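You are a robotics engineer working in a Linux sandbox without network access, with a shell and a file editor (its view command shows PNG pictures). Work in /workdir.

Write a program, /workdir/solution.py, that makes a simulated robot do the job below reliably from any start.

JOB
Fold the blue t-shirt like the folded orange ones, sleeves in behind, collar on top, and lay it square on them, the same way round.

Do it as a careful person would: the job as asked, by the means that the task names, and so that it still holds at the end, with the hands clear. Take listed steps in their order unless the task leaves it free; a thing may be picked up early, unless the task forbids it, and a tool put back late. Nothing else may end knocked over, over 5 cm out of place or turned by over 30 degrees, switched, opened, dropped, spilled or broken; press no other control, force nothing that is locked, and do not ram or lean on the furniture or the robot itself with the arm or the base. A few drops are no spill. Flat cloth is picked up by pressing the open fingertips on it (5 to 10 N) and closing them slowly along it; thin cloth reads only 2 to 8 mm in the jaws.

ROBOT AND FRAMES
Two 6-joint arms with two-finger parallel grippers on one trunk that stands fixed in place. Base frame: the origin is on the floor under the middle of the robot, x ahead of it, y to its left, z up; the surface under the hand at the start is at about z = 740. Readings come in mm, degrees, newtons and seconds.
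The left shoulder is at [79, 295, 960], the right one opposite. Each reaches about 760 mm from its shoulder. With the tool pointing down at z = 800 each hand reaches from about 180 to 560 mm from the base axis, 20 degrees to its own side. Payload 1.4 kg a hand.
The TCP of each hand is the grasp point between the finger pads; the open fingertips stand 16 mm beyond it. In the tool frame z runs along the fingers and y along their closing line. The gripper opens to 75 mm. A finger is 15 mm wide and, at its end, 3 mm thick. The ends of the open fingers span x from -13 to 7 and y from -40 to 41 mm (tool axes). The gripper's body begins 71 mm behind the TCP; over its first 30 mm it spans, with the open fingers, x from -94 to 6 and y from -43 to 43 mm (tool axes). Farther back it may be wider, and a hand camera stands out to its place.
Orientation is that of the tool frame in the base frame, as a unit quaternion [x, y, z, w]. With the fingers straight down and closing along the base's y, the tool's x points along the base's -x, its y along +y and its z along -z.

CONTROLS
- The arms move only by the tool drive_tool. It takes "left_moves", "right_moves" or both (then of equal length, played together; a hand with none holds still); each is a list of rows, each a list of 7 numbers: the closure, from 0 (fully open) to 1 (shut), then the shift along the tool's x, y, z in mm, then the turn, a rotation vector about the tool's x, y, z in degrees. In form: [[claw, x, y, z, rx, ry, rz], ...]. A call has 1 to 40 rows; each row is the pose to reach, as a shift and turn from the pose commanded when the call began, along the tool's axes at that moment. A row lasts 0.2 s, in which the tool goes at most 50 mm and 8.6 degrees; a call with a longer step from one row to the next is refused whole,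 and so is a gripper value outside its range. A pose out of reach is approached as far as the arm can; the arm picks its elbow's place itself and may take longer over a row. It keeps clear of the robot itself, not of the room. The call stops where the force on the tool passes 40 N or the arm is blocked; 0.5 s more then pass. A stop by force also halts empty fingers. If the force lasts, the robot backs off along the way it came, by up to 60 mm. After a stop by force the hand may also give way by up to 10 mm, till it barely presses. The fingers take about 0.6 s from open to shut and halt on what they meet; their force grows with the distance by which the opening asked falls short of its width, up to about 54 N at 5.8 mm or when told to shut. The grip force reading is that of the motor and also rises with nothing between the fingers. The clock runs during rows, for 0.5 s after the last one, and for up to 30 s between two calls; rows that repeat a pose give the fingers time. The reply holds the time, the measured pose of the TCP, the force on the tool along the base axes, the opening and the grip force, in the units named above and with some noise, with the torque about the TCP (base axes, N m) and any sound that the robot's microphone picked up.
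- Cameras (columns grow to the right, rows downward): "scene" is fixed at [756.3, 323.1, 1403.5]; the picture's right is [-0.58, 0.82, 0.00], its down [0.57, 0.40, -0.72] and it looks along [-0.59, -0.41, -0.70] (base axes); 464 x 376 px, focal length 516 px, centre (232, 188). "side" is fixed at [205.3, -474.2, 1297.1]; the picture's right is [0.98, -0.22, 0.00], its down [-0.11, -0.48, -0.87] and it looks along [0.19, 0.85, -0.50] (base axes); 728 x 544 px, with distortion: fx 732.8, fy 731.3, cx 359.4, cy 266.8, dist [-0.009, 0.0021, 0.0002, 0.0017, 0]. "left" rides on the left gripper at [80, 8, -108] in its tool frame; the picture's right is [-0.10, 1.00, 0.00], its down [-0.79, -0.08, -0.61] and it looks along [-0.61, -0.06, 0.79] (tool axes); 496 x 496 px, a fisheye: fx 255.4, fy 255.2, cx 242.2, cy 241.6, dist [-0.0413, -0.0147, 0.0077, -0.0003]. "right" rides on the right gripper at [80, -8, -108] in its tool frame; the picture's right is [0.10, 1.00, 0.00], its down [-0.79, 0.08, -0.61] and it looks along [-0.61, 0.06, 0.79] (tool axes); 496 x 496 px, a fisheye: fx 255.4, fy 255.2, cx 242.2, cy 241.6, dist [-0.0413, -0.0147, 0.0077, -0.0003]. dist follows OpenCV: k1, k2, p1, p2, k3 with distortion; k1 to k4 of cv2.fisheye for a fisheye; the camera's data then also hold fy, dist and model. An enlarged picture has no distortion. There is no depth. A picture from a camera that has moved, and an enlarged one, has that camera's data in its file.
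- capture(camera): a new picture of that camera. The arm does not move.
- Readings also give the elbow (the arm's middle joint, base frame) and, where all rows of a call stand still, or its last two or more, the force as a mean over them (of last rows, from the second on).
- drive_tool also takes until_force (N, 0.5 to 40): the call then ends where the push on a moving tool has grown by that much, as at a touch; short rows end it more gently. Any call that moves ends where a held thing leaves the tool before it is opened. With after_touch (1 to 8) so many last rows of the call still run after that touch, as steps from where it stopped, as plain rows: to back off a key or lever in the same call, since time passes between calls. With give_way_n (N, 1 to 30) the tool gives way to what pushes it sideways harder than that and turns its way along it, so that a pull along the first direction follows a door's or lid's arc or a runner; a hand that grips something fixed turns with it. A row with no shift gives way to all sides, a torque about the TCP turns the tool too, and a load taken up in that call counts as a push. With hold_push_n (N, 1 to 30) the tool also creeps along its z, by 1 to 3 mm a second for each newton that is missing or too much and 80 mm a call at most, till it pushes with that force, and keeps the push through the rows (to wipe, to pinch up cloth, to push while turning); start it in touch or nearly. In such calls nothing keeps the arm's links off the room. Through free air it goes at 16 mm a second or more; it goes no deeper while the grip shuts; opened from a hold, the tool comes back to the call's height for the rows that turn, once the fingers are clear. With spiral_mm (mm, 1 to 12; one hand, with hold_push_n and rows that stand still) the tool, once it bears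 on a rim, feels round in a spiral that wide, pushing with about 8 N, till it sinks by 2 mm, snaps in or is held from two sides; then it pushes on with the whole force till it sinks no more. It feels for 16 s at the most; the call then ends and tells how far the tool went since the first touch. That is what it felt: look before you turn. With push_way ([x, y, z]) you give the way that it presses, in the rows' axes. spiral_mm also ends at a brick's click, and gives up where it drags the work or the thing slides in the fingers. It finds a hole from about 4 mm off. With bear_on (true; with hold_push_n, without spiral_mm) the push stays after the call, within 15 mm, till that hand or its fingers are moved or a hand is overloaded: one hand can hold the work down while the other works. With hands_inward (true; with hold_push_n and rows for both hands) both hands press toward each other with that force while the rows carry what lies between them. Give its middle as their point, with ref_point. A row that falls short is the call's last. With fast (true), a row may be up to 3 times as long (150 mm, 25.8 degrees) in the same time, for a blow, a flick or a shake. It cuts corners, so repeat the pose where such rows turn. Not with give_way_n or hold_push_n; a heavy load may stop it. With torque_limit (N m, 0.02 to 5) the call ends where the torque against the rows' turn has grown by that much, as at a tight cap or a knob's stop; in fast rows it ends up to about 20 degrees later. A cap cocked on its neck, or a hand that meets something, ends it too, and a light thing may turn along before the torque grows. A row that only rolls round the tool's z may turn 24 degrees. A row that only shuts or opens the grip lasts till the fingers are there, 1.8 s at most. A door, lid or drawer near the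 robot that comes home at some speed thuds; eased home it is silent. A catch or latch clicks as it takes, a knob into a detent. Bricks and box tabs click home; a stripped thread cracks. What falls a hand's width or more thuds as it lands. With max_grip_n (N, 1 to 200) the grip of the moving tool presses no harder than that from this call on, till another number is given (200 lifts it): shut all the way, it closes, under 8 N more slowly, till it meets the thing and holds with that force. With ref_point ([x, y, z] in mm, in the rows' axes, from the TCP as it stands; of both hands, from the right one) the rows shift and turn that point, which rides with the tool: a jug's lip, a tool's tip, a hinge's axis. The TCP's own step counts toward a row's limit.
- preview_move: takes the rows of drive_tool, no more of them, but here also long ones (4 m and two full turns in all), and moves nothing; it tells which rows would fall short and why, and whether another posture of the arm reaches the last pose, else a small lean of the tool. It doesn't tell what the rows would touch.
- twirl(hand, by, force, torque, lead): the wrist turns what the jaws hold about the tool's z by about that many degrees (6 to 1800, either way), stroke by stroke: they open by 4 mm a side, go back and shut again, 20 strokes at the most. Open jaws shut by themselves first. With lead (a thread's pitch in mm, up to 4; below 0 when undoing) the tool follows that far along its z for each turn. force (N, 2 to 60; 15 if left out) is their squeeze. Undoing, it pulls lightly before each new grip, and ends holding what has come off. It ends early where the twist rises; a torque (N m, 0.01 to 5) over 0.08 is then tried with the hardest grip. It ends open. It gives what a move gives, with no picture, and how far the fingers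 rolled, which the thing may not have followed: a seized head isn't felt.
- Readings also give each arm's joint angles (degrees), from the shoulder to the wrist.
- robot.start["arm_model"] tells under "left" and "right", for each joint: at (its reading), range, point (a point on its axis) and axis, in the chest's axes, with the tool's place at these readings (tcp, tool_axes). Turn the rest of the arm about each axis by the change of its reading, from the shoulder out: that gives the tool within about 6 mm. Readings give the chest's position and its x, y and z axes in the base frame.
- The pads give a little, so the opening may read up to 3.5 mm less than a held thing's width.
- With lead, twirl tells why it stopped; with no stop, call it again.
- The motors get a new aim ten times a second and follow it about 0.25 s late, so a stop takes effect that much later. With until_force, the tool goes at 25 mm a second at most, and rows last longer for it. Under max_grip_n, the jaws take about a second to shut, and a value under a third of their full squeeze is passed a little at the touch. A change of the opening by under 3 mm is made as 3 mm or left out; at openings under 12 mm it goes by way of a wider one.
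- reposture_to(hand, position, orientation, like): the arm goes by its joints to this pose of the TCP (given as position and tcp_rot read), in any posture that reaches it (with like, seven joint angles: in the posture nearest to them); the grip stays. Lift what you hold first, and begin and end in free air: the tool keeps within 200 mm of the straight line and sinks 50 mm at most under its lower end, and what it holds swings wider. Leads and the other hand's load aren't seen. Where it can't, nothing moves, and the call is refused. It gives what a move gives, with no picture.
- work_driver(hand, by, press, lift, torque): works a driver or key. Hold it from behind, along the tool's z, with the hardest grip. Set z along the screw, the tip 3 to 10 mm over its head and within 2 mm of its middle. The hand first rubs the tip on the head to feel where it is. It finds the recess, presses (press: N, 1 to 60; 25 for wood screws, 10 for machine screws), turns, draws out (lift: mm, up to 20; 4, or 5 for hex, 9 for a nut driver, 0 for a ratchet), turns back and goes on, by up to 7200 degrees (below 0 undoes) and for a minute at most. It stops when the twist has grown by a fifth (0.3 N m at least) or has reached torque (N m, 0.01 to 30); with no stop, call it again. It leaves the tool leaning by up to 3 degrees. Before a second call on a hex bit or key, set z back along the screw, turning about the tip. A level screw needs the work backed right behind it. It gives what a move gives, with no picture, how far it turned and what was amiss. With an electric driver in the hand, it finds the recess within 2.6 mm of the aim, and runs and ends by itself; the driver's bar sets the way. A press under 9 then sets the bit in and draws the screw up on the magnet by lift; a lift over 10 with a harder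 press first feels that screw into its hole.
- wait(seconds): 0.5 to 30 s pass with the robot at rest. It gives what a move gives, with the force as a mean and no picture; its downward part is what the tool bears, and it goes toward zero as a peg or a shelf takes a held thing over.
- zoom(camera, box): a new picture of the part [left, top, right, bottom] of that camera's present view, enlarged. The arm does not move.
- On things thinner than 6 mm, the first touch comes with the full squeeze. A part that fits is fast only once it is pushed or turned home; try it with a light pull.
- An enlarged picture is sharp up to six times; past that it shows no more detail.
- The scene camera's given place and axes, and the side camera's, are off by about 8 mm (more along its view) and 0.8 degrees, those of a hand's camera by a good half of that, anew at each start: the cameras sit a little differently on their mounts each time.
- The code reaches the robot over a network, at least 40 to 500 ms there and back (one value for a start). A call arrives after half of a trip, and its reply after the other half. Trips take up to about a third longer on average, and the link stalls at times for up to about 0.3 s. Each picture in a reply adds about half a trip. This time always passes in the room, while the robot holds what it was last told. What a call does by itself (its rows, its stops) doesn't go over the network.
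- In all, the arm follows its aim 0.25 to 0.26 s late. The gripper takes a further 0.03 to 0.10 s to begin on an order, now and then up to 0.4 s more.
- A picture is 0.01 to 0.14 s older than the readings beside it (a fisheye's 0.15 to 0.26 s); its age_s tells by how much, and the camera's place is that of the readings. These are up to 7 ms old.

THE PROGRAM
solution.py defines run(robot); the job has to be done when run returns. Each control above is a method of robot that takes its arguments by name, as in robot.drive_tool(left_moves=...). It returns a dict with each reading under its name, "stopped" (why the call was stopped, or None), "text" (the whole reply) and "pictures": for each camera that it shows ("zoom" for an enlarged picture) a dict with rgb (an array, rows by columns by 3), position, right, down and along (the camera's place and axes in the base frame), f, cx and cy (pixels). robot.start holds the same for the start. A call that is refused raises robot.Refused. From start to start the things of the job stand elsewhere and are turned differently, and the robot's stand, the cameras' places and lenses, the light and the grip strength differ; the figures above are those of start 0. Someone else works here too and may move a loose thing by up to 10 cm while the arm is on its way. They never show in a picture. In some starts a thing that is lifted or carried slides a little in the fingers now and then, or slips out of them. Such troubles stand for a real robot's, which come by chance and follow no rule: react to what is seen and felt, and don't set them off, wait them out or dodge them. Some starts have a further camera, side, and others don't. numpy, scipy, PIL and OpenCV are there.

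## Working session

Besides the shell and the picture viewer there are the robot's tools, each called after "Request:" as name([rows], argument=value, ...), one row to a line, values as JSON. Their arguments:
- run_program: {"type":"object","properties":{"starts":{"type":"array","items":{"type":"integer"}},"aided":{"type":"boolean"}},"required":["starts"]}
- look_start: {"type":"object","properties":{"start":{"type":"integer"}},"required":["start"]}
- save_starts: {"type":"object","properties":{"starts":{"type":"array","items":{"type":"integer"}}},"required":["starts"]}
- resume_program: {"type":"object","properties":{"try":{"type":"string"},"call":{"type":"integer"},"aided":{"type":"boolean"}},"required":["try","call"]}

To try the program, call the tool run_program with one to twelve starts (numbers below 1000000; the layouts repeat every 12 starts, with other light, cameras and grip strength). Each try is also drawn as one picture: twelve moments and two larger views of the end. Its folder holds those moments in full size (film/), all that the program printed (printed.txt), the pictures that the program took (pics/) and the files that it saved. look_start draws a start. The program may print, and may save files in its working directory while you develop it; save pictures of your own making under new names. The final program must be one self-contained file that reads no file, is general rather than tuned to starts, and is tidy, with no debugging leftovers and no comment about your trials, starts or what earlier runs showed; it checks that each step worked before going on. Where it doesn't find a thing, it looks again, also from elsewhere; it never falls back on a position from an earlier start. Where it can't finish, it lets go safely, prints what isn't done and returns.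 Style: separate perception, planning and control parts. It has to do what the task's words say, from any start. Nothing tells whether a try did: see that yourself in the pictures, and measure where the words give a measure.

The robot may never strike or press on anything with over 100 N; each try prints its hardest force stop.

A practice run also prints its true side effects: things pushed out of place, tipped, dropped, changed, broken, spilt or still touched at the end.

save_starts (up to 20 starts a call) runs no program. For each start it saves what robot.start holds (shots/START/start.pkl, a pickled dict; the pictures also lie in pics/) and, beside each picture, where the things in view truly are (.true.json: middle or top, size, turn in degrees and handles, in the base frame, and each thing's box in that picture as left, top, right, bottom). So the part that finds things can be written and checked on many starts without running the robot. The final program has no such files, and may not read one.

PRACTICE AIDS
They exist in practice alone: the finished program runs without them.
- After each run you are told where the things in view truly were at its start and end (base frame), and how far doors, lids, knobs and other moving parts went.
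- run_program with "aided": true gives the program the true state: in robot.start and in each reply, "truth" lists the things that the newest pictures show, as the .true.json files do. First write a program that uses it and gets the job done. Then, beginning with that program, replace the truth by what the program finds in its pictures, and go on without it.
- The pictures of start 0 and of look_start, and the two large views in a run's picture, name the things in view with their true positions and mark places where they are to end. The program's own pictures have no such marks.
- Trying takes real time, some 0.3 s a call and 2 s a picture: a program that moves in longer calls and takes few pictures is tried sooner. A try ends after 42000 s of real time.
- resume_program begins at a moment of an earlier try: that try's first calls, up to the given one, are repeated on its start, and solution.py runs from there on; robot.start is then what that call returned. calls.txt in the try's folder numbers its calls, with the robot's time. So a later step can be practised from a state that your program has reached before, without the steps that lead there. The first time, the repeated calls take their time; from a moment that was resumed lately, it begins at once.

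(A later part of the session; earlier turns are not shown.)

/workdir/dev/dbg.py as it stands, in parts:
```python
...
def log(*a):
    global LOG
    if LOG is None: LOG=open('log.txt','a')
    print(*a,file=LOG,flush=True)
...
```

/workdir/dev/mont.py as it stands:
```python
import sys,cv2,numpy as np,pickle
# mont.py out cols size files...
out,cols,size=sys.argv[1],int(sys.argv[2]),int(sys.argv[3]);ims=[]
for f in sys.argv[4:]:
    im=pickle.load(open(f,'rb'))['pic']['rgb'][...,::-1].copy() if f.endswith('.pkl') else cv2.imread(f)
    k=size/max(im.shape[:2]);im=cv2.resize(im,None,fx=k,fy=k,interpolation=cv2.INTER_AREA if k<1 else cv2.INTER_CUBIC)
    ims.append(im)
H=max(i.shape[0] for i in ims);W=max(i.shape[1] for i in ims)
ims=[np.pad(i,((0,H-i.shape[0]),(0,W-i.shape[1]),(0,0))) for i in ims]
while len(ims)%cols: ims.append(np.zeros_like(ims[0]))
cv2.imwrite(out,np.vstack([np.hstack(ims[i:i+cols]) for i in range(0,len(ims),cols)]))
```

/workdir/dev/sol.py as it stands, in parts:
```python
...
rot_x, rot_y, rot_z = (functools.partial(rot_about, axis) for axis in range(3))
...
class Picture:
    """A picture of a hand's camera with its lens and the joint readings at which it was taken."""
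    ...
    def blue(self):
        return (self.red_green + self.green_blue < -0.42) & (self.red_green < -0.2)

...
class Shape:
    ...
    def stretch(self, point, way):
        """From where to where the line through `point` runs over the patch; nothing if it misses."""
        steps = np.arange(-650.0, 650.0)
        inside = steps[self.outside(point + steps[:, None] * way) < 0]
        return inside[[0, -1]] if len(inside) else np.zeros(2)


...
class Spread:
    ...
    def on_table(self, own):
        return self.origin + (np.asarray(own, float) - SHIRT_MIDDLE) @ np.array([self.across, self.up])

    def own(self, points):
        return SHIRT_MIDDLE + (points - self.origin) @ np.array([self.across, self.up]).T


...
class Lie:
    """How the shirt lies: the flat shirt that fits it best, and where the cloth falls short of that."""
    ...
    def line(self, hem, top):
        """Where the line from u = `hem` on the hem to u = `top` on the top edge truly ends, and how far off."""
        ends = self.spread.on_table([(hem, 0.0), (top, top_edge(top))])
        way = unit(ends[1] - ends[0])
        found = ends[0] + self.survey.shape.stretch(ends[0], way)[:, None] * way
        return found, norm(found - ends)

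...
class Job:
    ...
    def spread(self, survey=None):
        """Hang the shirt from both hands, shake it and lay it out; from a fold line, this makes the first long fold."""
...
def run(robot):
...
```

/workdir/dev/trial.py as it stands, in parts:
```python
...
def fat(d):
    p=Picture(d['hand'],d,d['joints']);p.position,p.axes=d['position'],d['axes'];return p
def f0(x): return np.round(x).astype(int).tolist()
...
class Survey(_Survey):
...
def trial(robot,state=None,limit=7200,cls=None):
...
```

View /tmp/m1.png

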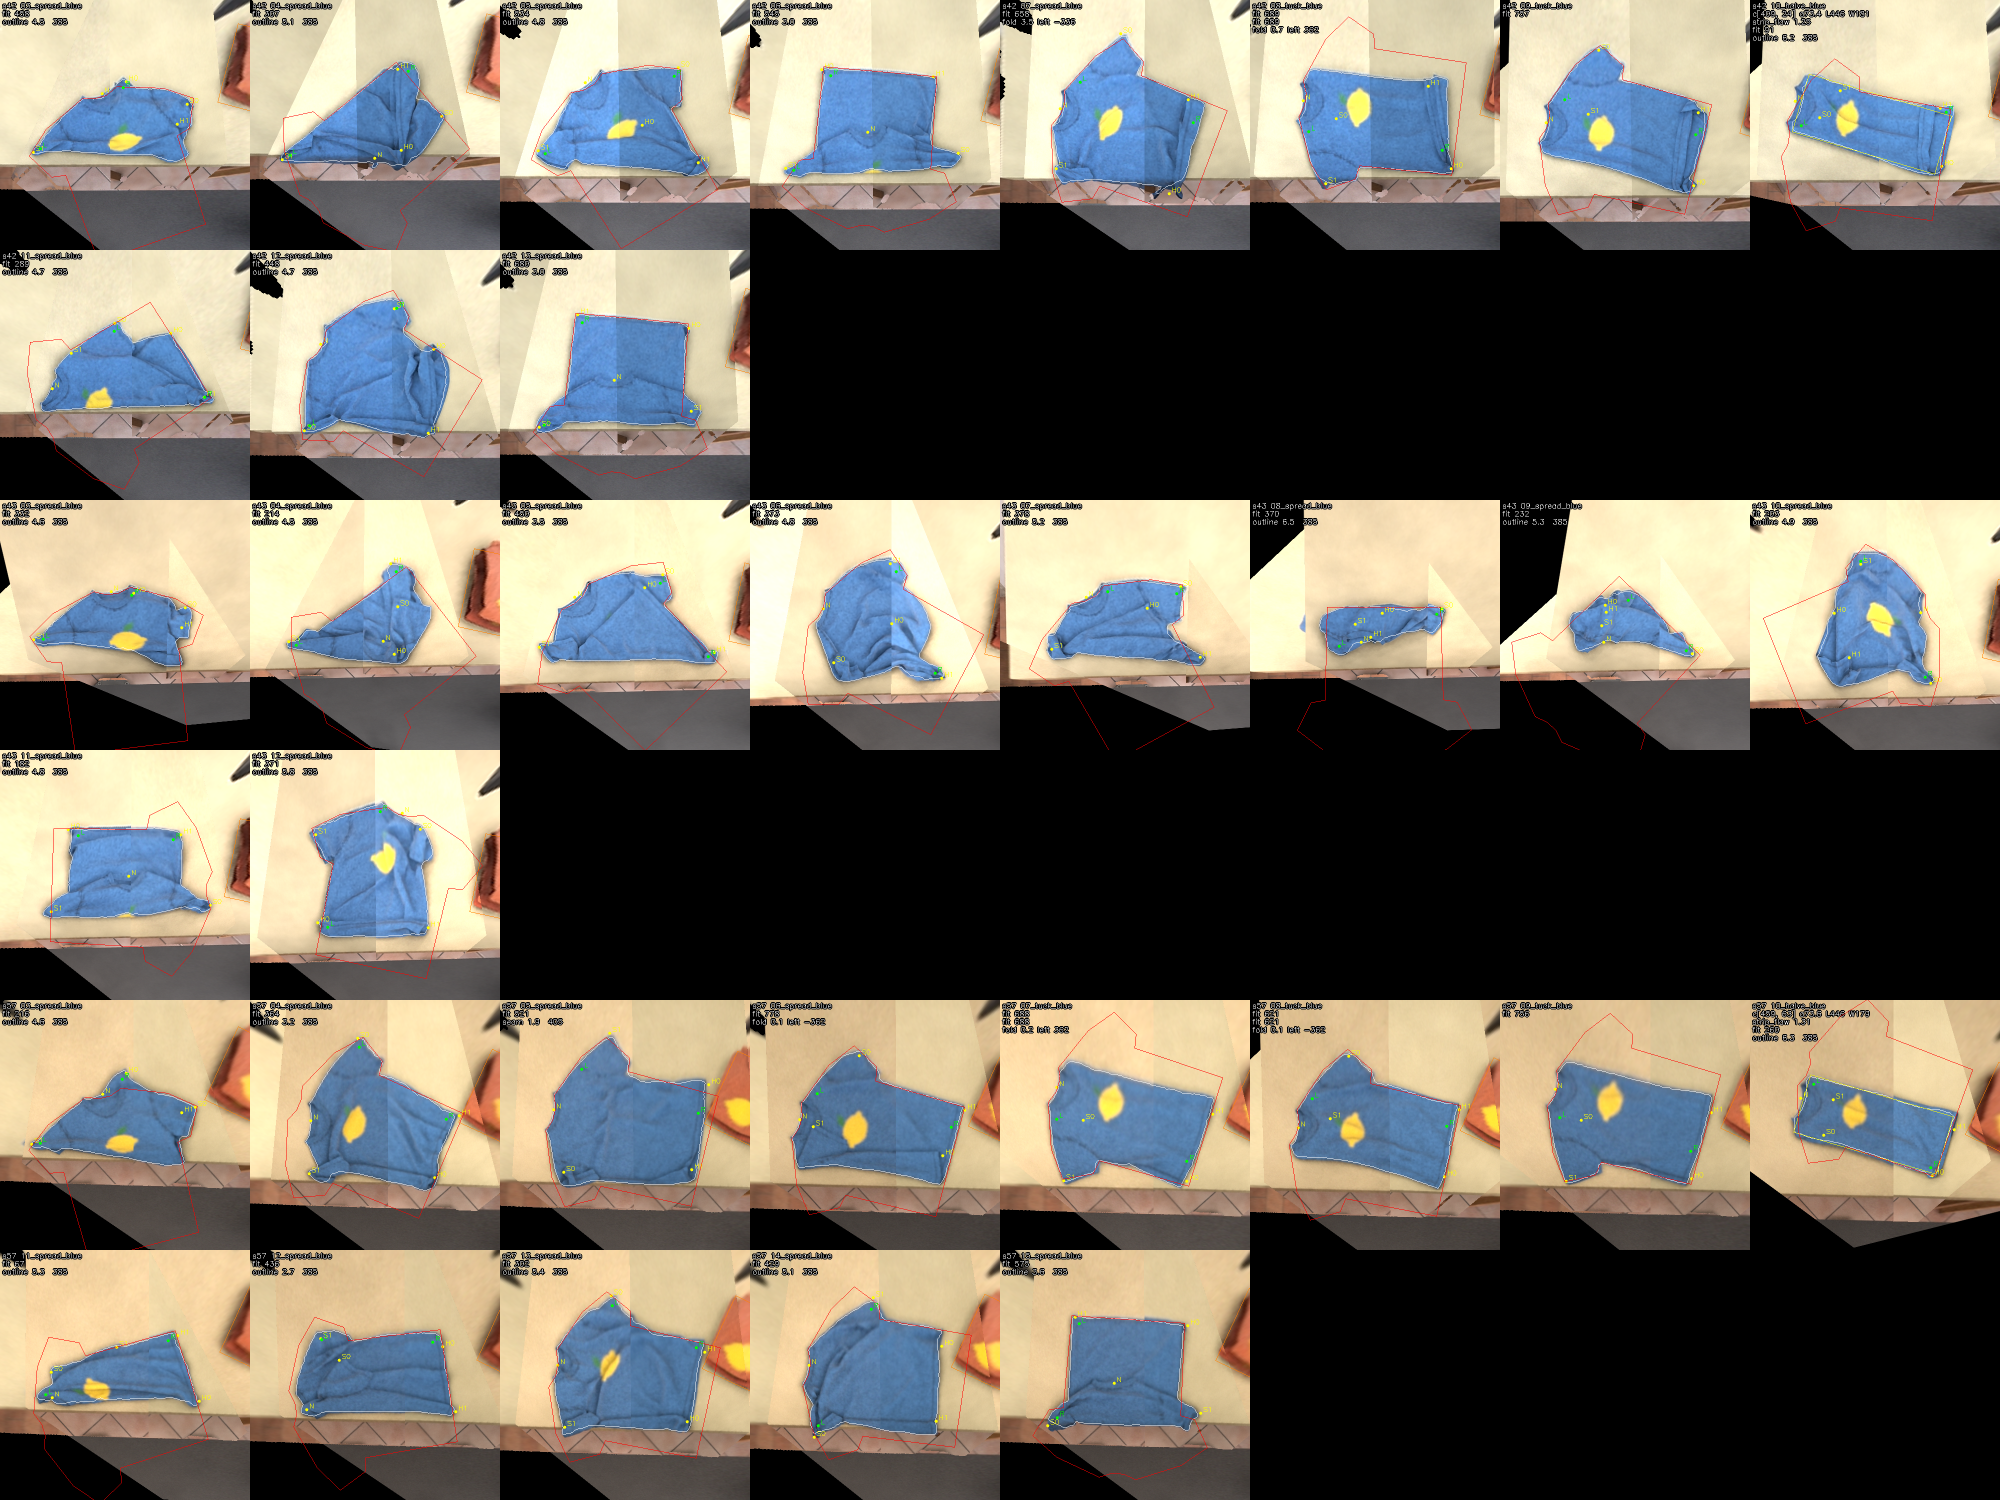

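View /tmp/m2.png

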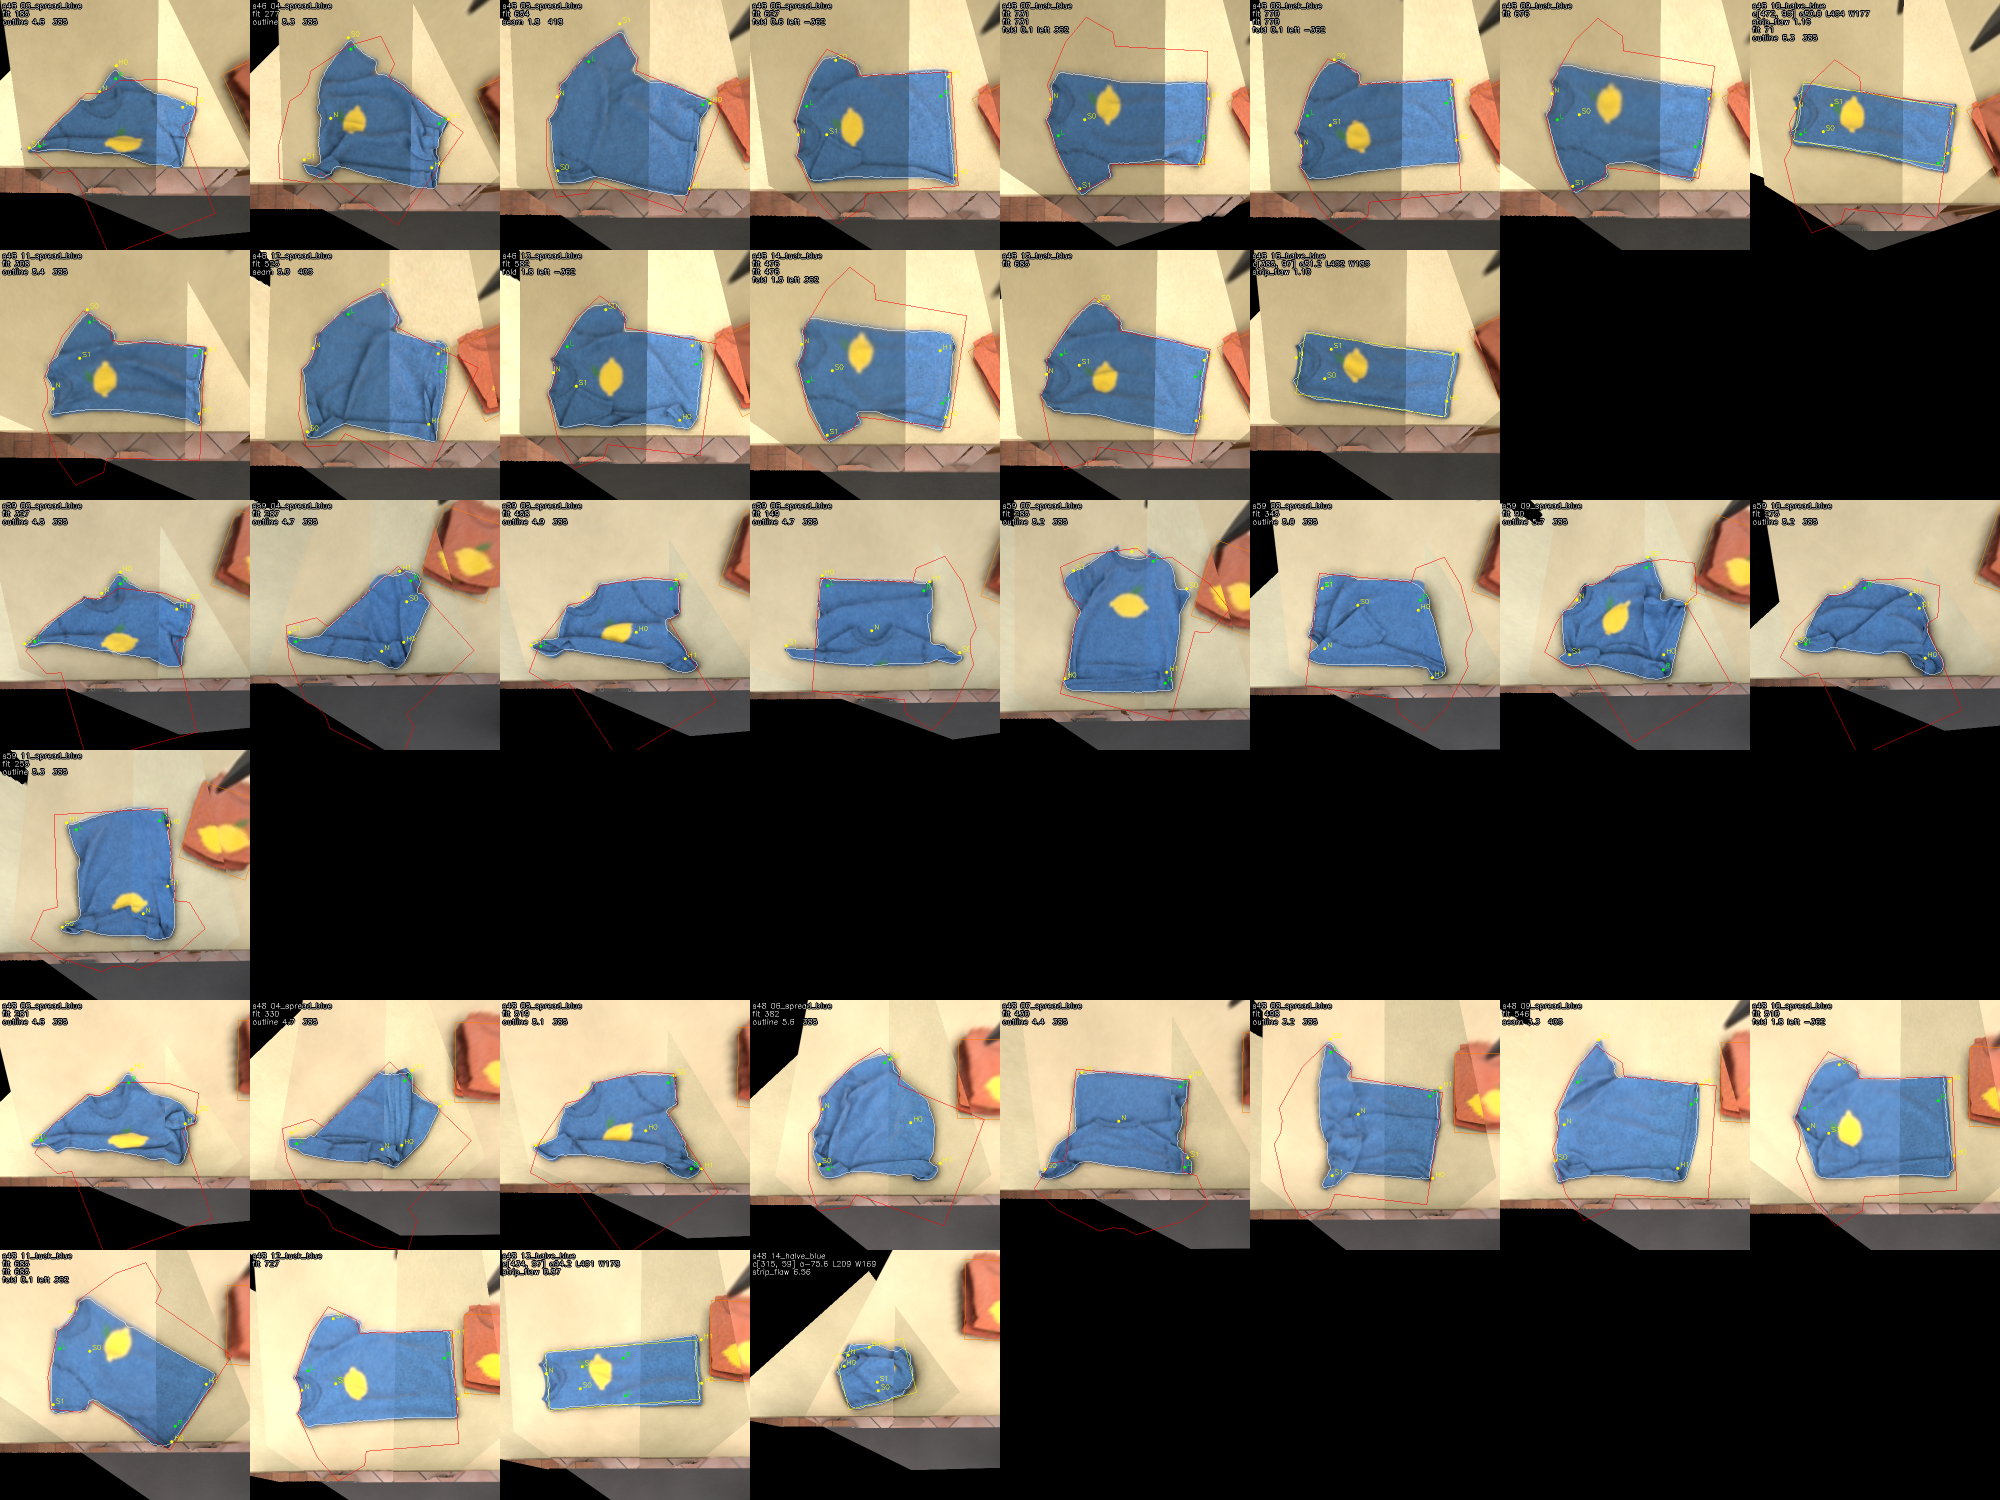

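```bash
cd /workdir/dev && cat looks.py | head -30; cat > ff.py <<'E'
"first/second fold landing analysis"
import sys,re;sys.path.insert(0,'/workdir/dev')
from looks import *
import trial;trial.said=lambda *a:0
from multiprocessing import Pool
def load(f):
    d=pickle.load(open(f,'rb'));S=Survey([fat(p) for p in d['pictures']],d['table'],Picture.blue,d['heights']);b=blue(d['truth']);T=np.array(b['own_corners']+[b['neck']]+b['corners'])[:,:2]@rot_z(d['yaw'])[:2,:2].T;return d,S,T
def one(run):
    out=[];txt=open(run+'/log.txt').read().split('>> LOOK ')[1:]
    for a,b in zip(txt,txt[1:]):
        if '_tuck_' not in b[:12] or '>> pinch' not in a: continue
        (d0,S0,T0),(d1,S1,T1)=[load(f'{run}/look_{x.split()[0]}.pkl') for x in(a,b)]
        P=[(np.array(eval(p))[:2],np.array(eval(e))[:2]) for p,e in re.findall(r"\('[lr]', (\[.*?\]), 'err', (\[.*?\])",a)[-2:]]
        L0,L1=Lie(S0,d0['laid']),Lie(S1,d1['laid']);P.sort(key=lambda p:L0.spread.own(p[0])[1]);side=np.sign(L0.spread.own(P[0][0])[0]);ax0=side*L0.spread.across;ax1=side*L1.spread.across
        hs=np.linspace(40,420,12);e=np.array([S1.shape.stretch(L1.spread.on_table((0,v)),ax1) for v in hs]);line=np.polyfit(hs,e[:,1],1)
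        pu0,pu1=side*L0.spread.own(S0.print_centre)[0],side*L1.spread.own(S1.print_centre)[0]
        hem0=S0.shape.stretch(P[0][0]+10*L0.spread.up,ax0)[1]
        out.append(f"{run[-2:]}.{b[:2]} trail {int(np.sign(d1['laid'].trail[0])):2} before: print u {pu0:4.0f} neck u {side*L0.spread.own(T0[4])[0]:4.0f} hemflap {hem0:3.0f} err {P[0][1]@ax0:3.0f} {P[1][1]@ax0:3.0f} | after hem {line[1]:4.0f} top {np.polyval(line,462):4.0f} e {f0(e[[0,3,6,9,11],1])} print u {pu1:4.0f} neck u {side*L1.spread.own(T1[4])[0]:4.0f} free {f0(e[[0,3,6],0])} H {f0(np.sort(side*L1.spread.own(T1[:2])[:,0]))} pa {S1.print_area:.0f}")
    return '\n'.join(out)
if __name__=='__main__':
    with Pool(2) as p:
        for x in p.imap(one,sorted(glob.glob(f'/workdir/runs/{sys.argv[1]}'))):
            if x: print(x)
E
OMP_NUM_THREADS=1 python3 ff.py '032*'; cd ../runs; python3 ../dev/mont.py /tmp/m.png 4 500 032_start57/top_0[6-9]* 032_start57/top_10* 032_start46/top_1[456]*
```

```text
"saved looks as surveys"
import glob,pickle,os,numpy as np
from trial import *
def load(f):
    d=pickle.load(open(f,'rb'));P=[fat(p) for p in d['pictures']];Z=[p for p in P if p.fisheye is None] or P
    S=Survey(Z,d['table'],Picture.blue,d['heights']);b=blue(d['truth'])
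    T=None if not b or 'own_corners' not in b else (rot_z(d['yaw'])@np.array(b['own_corners']+[b['neck']],float).T).T[:,:2]
    return S,T,d
def find(run,k): return glob.glob(f'/workdir/runs/{run}/look_{k:02d}_*blue.pkl')[0]
37.10 trail -1 before: print u   13 neck u    7 hemflap  71 err  -2  -5 | after hem  115 top  108 e [120, 109, 105, 112, 112] print u    6 neck u  -10 free [-140, -173, -175] H [-96, 68] pa 6812
37.15 trail -1 before: print u   30 neck u   13 hemflap  73 err  -5   0 | after hem   90 top   80 e [103, 83, 74, 85, 94] print u    7 neck u   -3 free [-171, -176, -168] H [-136, 72] pa 6338
37.16 trail  1 before: print u   -7 neck u    3 hemflap  72 err   1  -1 | after hem   84 top   73 e [87, 77, 78, 79, 76] print u  -29 neck u   -3 free [-175, -174, -155] H [-157, 53] pa 6375
38.05 trail -1 before: print u   22 neck u  -23 hemflap  67 err  -4  -3 | after hem   76 top  111 e [86, 85, 92, 101, 115] print u   -4 neck u   -2 free [-168, -170, -182] H [-155, 12] pa 6975
38.06 trail  1 before: print u    4 neck u    2 hemflap  64 err   3   2 | after hem   89 top   88 e [98, 85, 83, 89, 99] print u  -14 neck u   14 free [-172, -175, -174] H [-158, 48] pa 6550
39.07 trail  1 before: print u   -3 neck u  -14 hemflap  69 err   3   0 | after hem   91 top  100 e [96, 95, 91, 97, 105] print u   -9 neck u   -1 free [-170, -167, -172] H [-165, 26] pa 6344
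42.08 trail -1 before: print u   13 neck u   -1 hemflap  71 err  -1  -2 | after hem   89 top   98 e [47, 97, 95, 93, 92] print u   -2 neck u   -5 free [-169, -174, -179] H [-151, 85] pa 6769
42.09 trail  1 before: print u    2 neck u    5 hemflap  69 err  -5  -1 | after hem  104 top   87 e [107, 97, 89, 92, 96] print u  -11 neck u    4 free [-154, -175, -175] H [-136, 80] pa 6119
46.07 trail -1 before: print u   29 neck u   12 hemflap  75 err  -3  -6 | after hem   64 top   90 e [73, 72, 70, 85, 92] print u    2 neck u   13 free [-174, -159, -172] H [-169, 27] pa 7094
46.08 trail  1 before: print u   -2 neck u  -13 hemflap  73 err   2   4 | after hem   74 top   95 e [80, 79, 84, 91, 95] print u  -25 neck u   -8 free [-172, -173, -177] H [-154, 13] pa 6681
46.09 trail -1 before: print u   25 neck u    8 hemflap  69 err  -3  -4 | after hem   95 top  109 e [101, 97, 99, 105, 111] print u   16 neck u   19 free [-177, -161, -159] H [-147, 71] pa 8194
46.14 trail -1 before: print u   28 neck u   13 hemflap  74 err   6  -5 | after hem  108 top   88 e [107, 97, 96, 93, 92] print u   15 neck u   13 free [-182, -169, -160] H [-141, 54] pa 7138
46.15 trail  1 before: print u  -15 neck u  -13 hemflap  79 err  -3   2 | after hem   92 top   87 e [93, 91, 89, 87, 92] print u  -30 neck u  -11 free [-165, -177, -181] H [-134, 49] pa 5969
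48.11 trail -1 before: print u   26 neck u   32 hemflap  75 err  -3  -8 | after hem   94 top   72 e [96, 87, 82, 78, 78] print u   11 neck u   15 free [-178, -170, -165] H [-145, 55] pa 6781
48.12 trail  1 before: print u  -11 neck u  -15 hemflap  77 err   3   4 | after hem   86 top   89 e [88, 85, 87, 88, 89] print u  -25 neck u  -17 free [-172, -174, -181] H [-155, 36] pa 6225
57.07 trail -1 before: print u   22 neck u    6 hemflap  73 err  -2  -5 | after hem  101 top   77 e [106, 92, 87, 81, 85] print u   -1 neck u   -4 free [-179, -169, -172] H [-158, 58] pa 6719
57.08 trail  1 before: print u    1 neck u    4 hemflap  80 err   3   3 | after hem   77 top   69 e [84, 71, 66, 70, 80] print u  -33 neck u   -2 free [-168, -176, -184] H [-157, 49] pa 7425
57.09 trail -1 before: print u   33 neck u    2 hemflap  68 err  -2  -4 | after hem   99 top   85 e [104, 93, 89, 88, 90] print u    6 neck u   -2 free [-175, -170, -178] H [-154, 52] pa 6838
```

View /tmp/m.png

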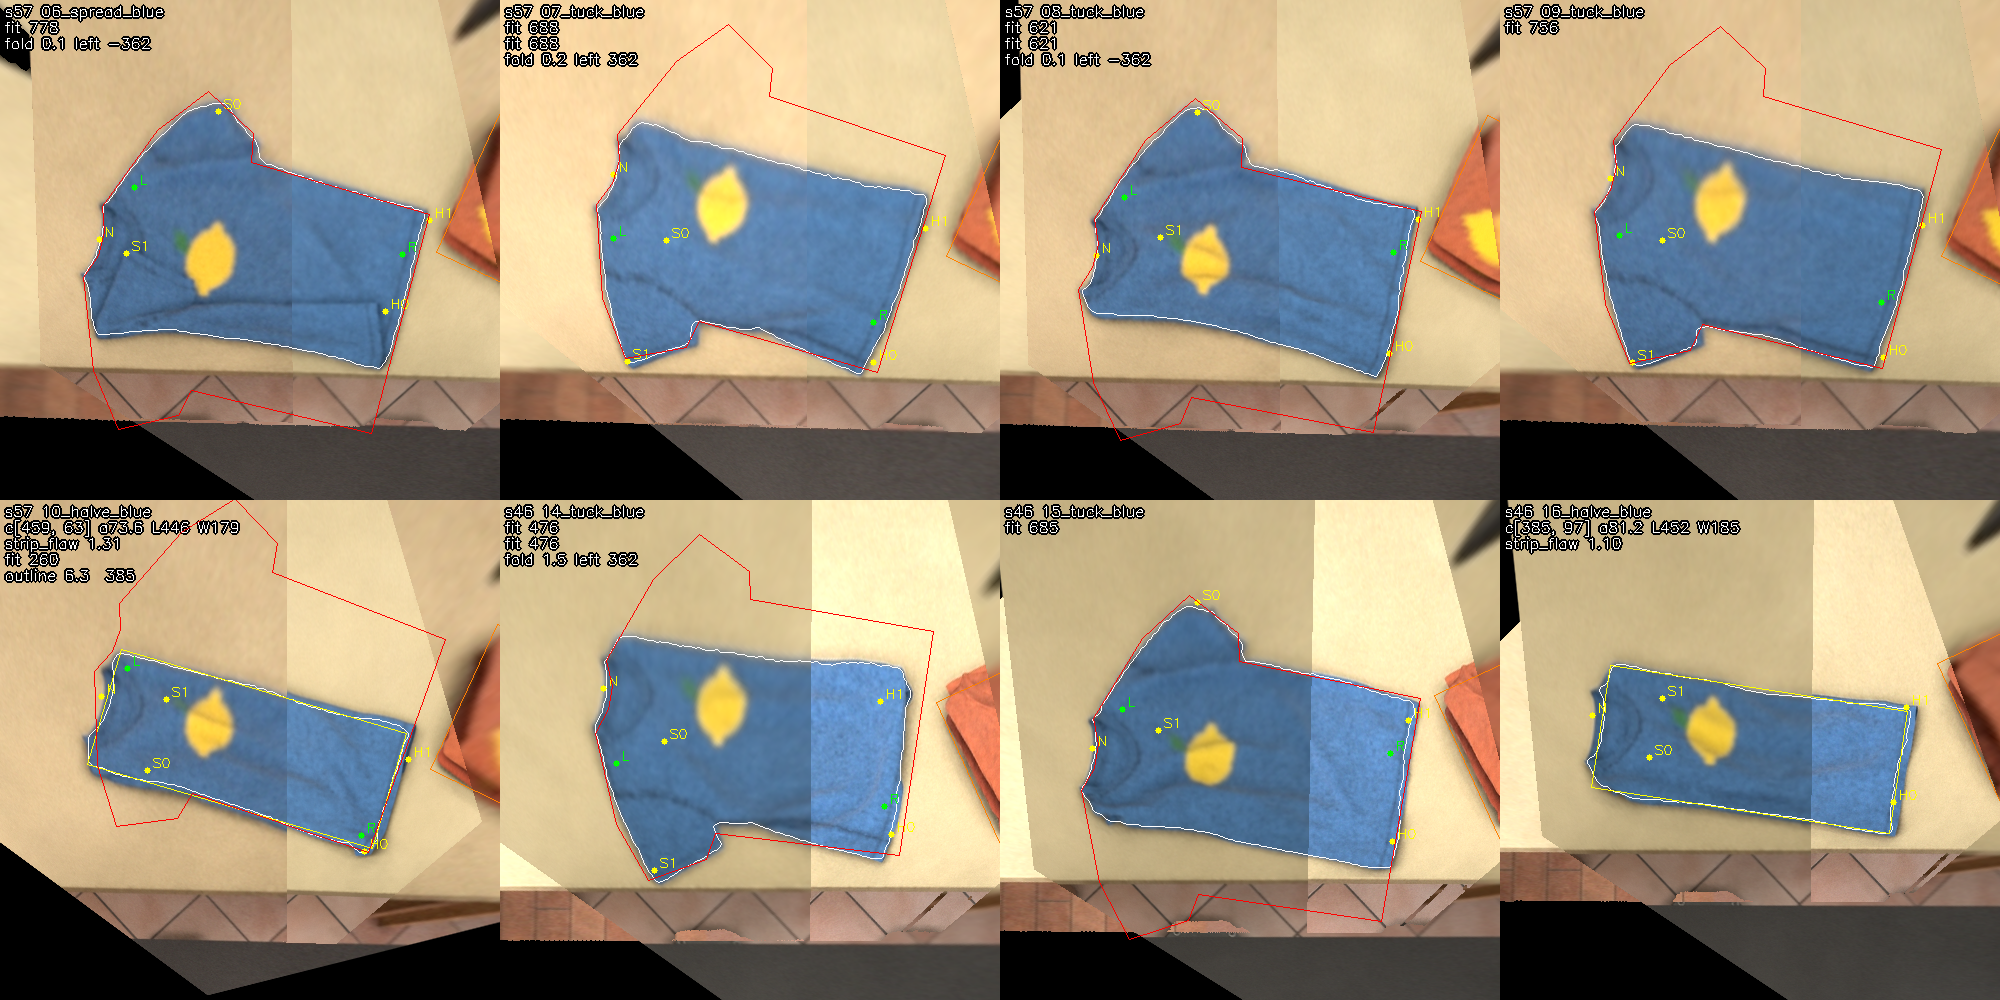

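```bash
cd /workdir; wc -l src/*.py
```

```text
   175 src/a_base.py
   297 src/b_vision.py
   114 src/c_survey.py
   147 src/c_tshirt.py
   281 src/d_plan.py
   238 src/e_legs.py
   172 src/f_pile.py
   380 src/f_steps.py
    97 src/g_control.py
   324 src/h_job.py
  2225 total
```

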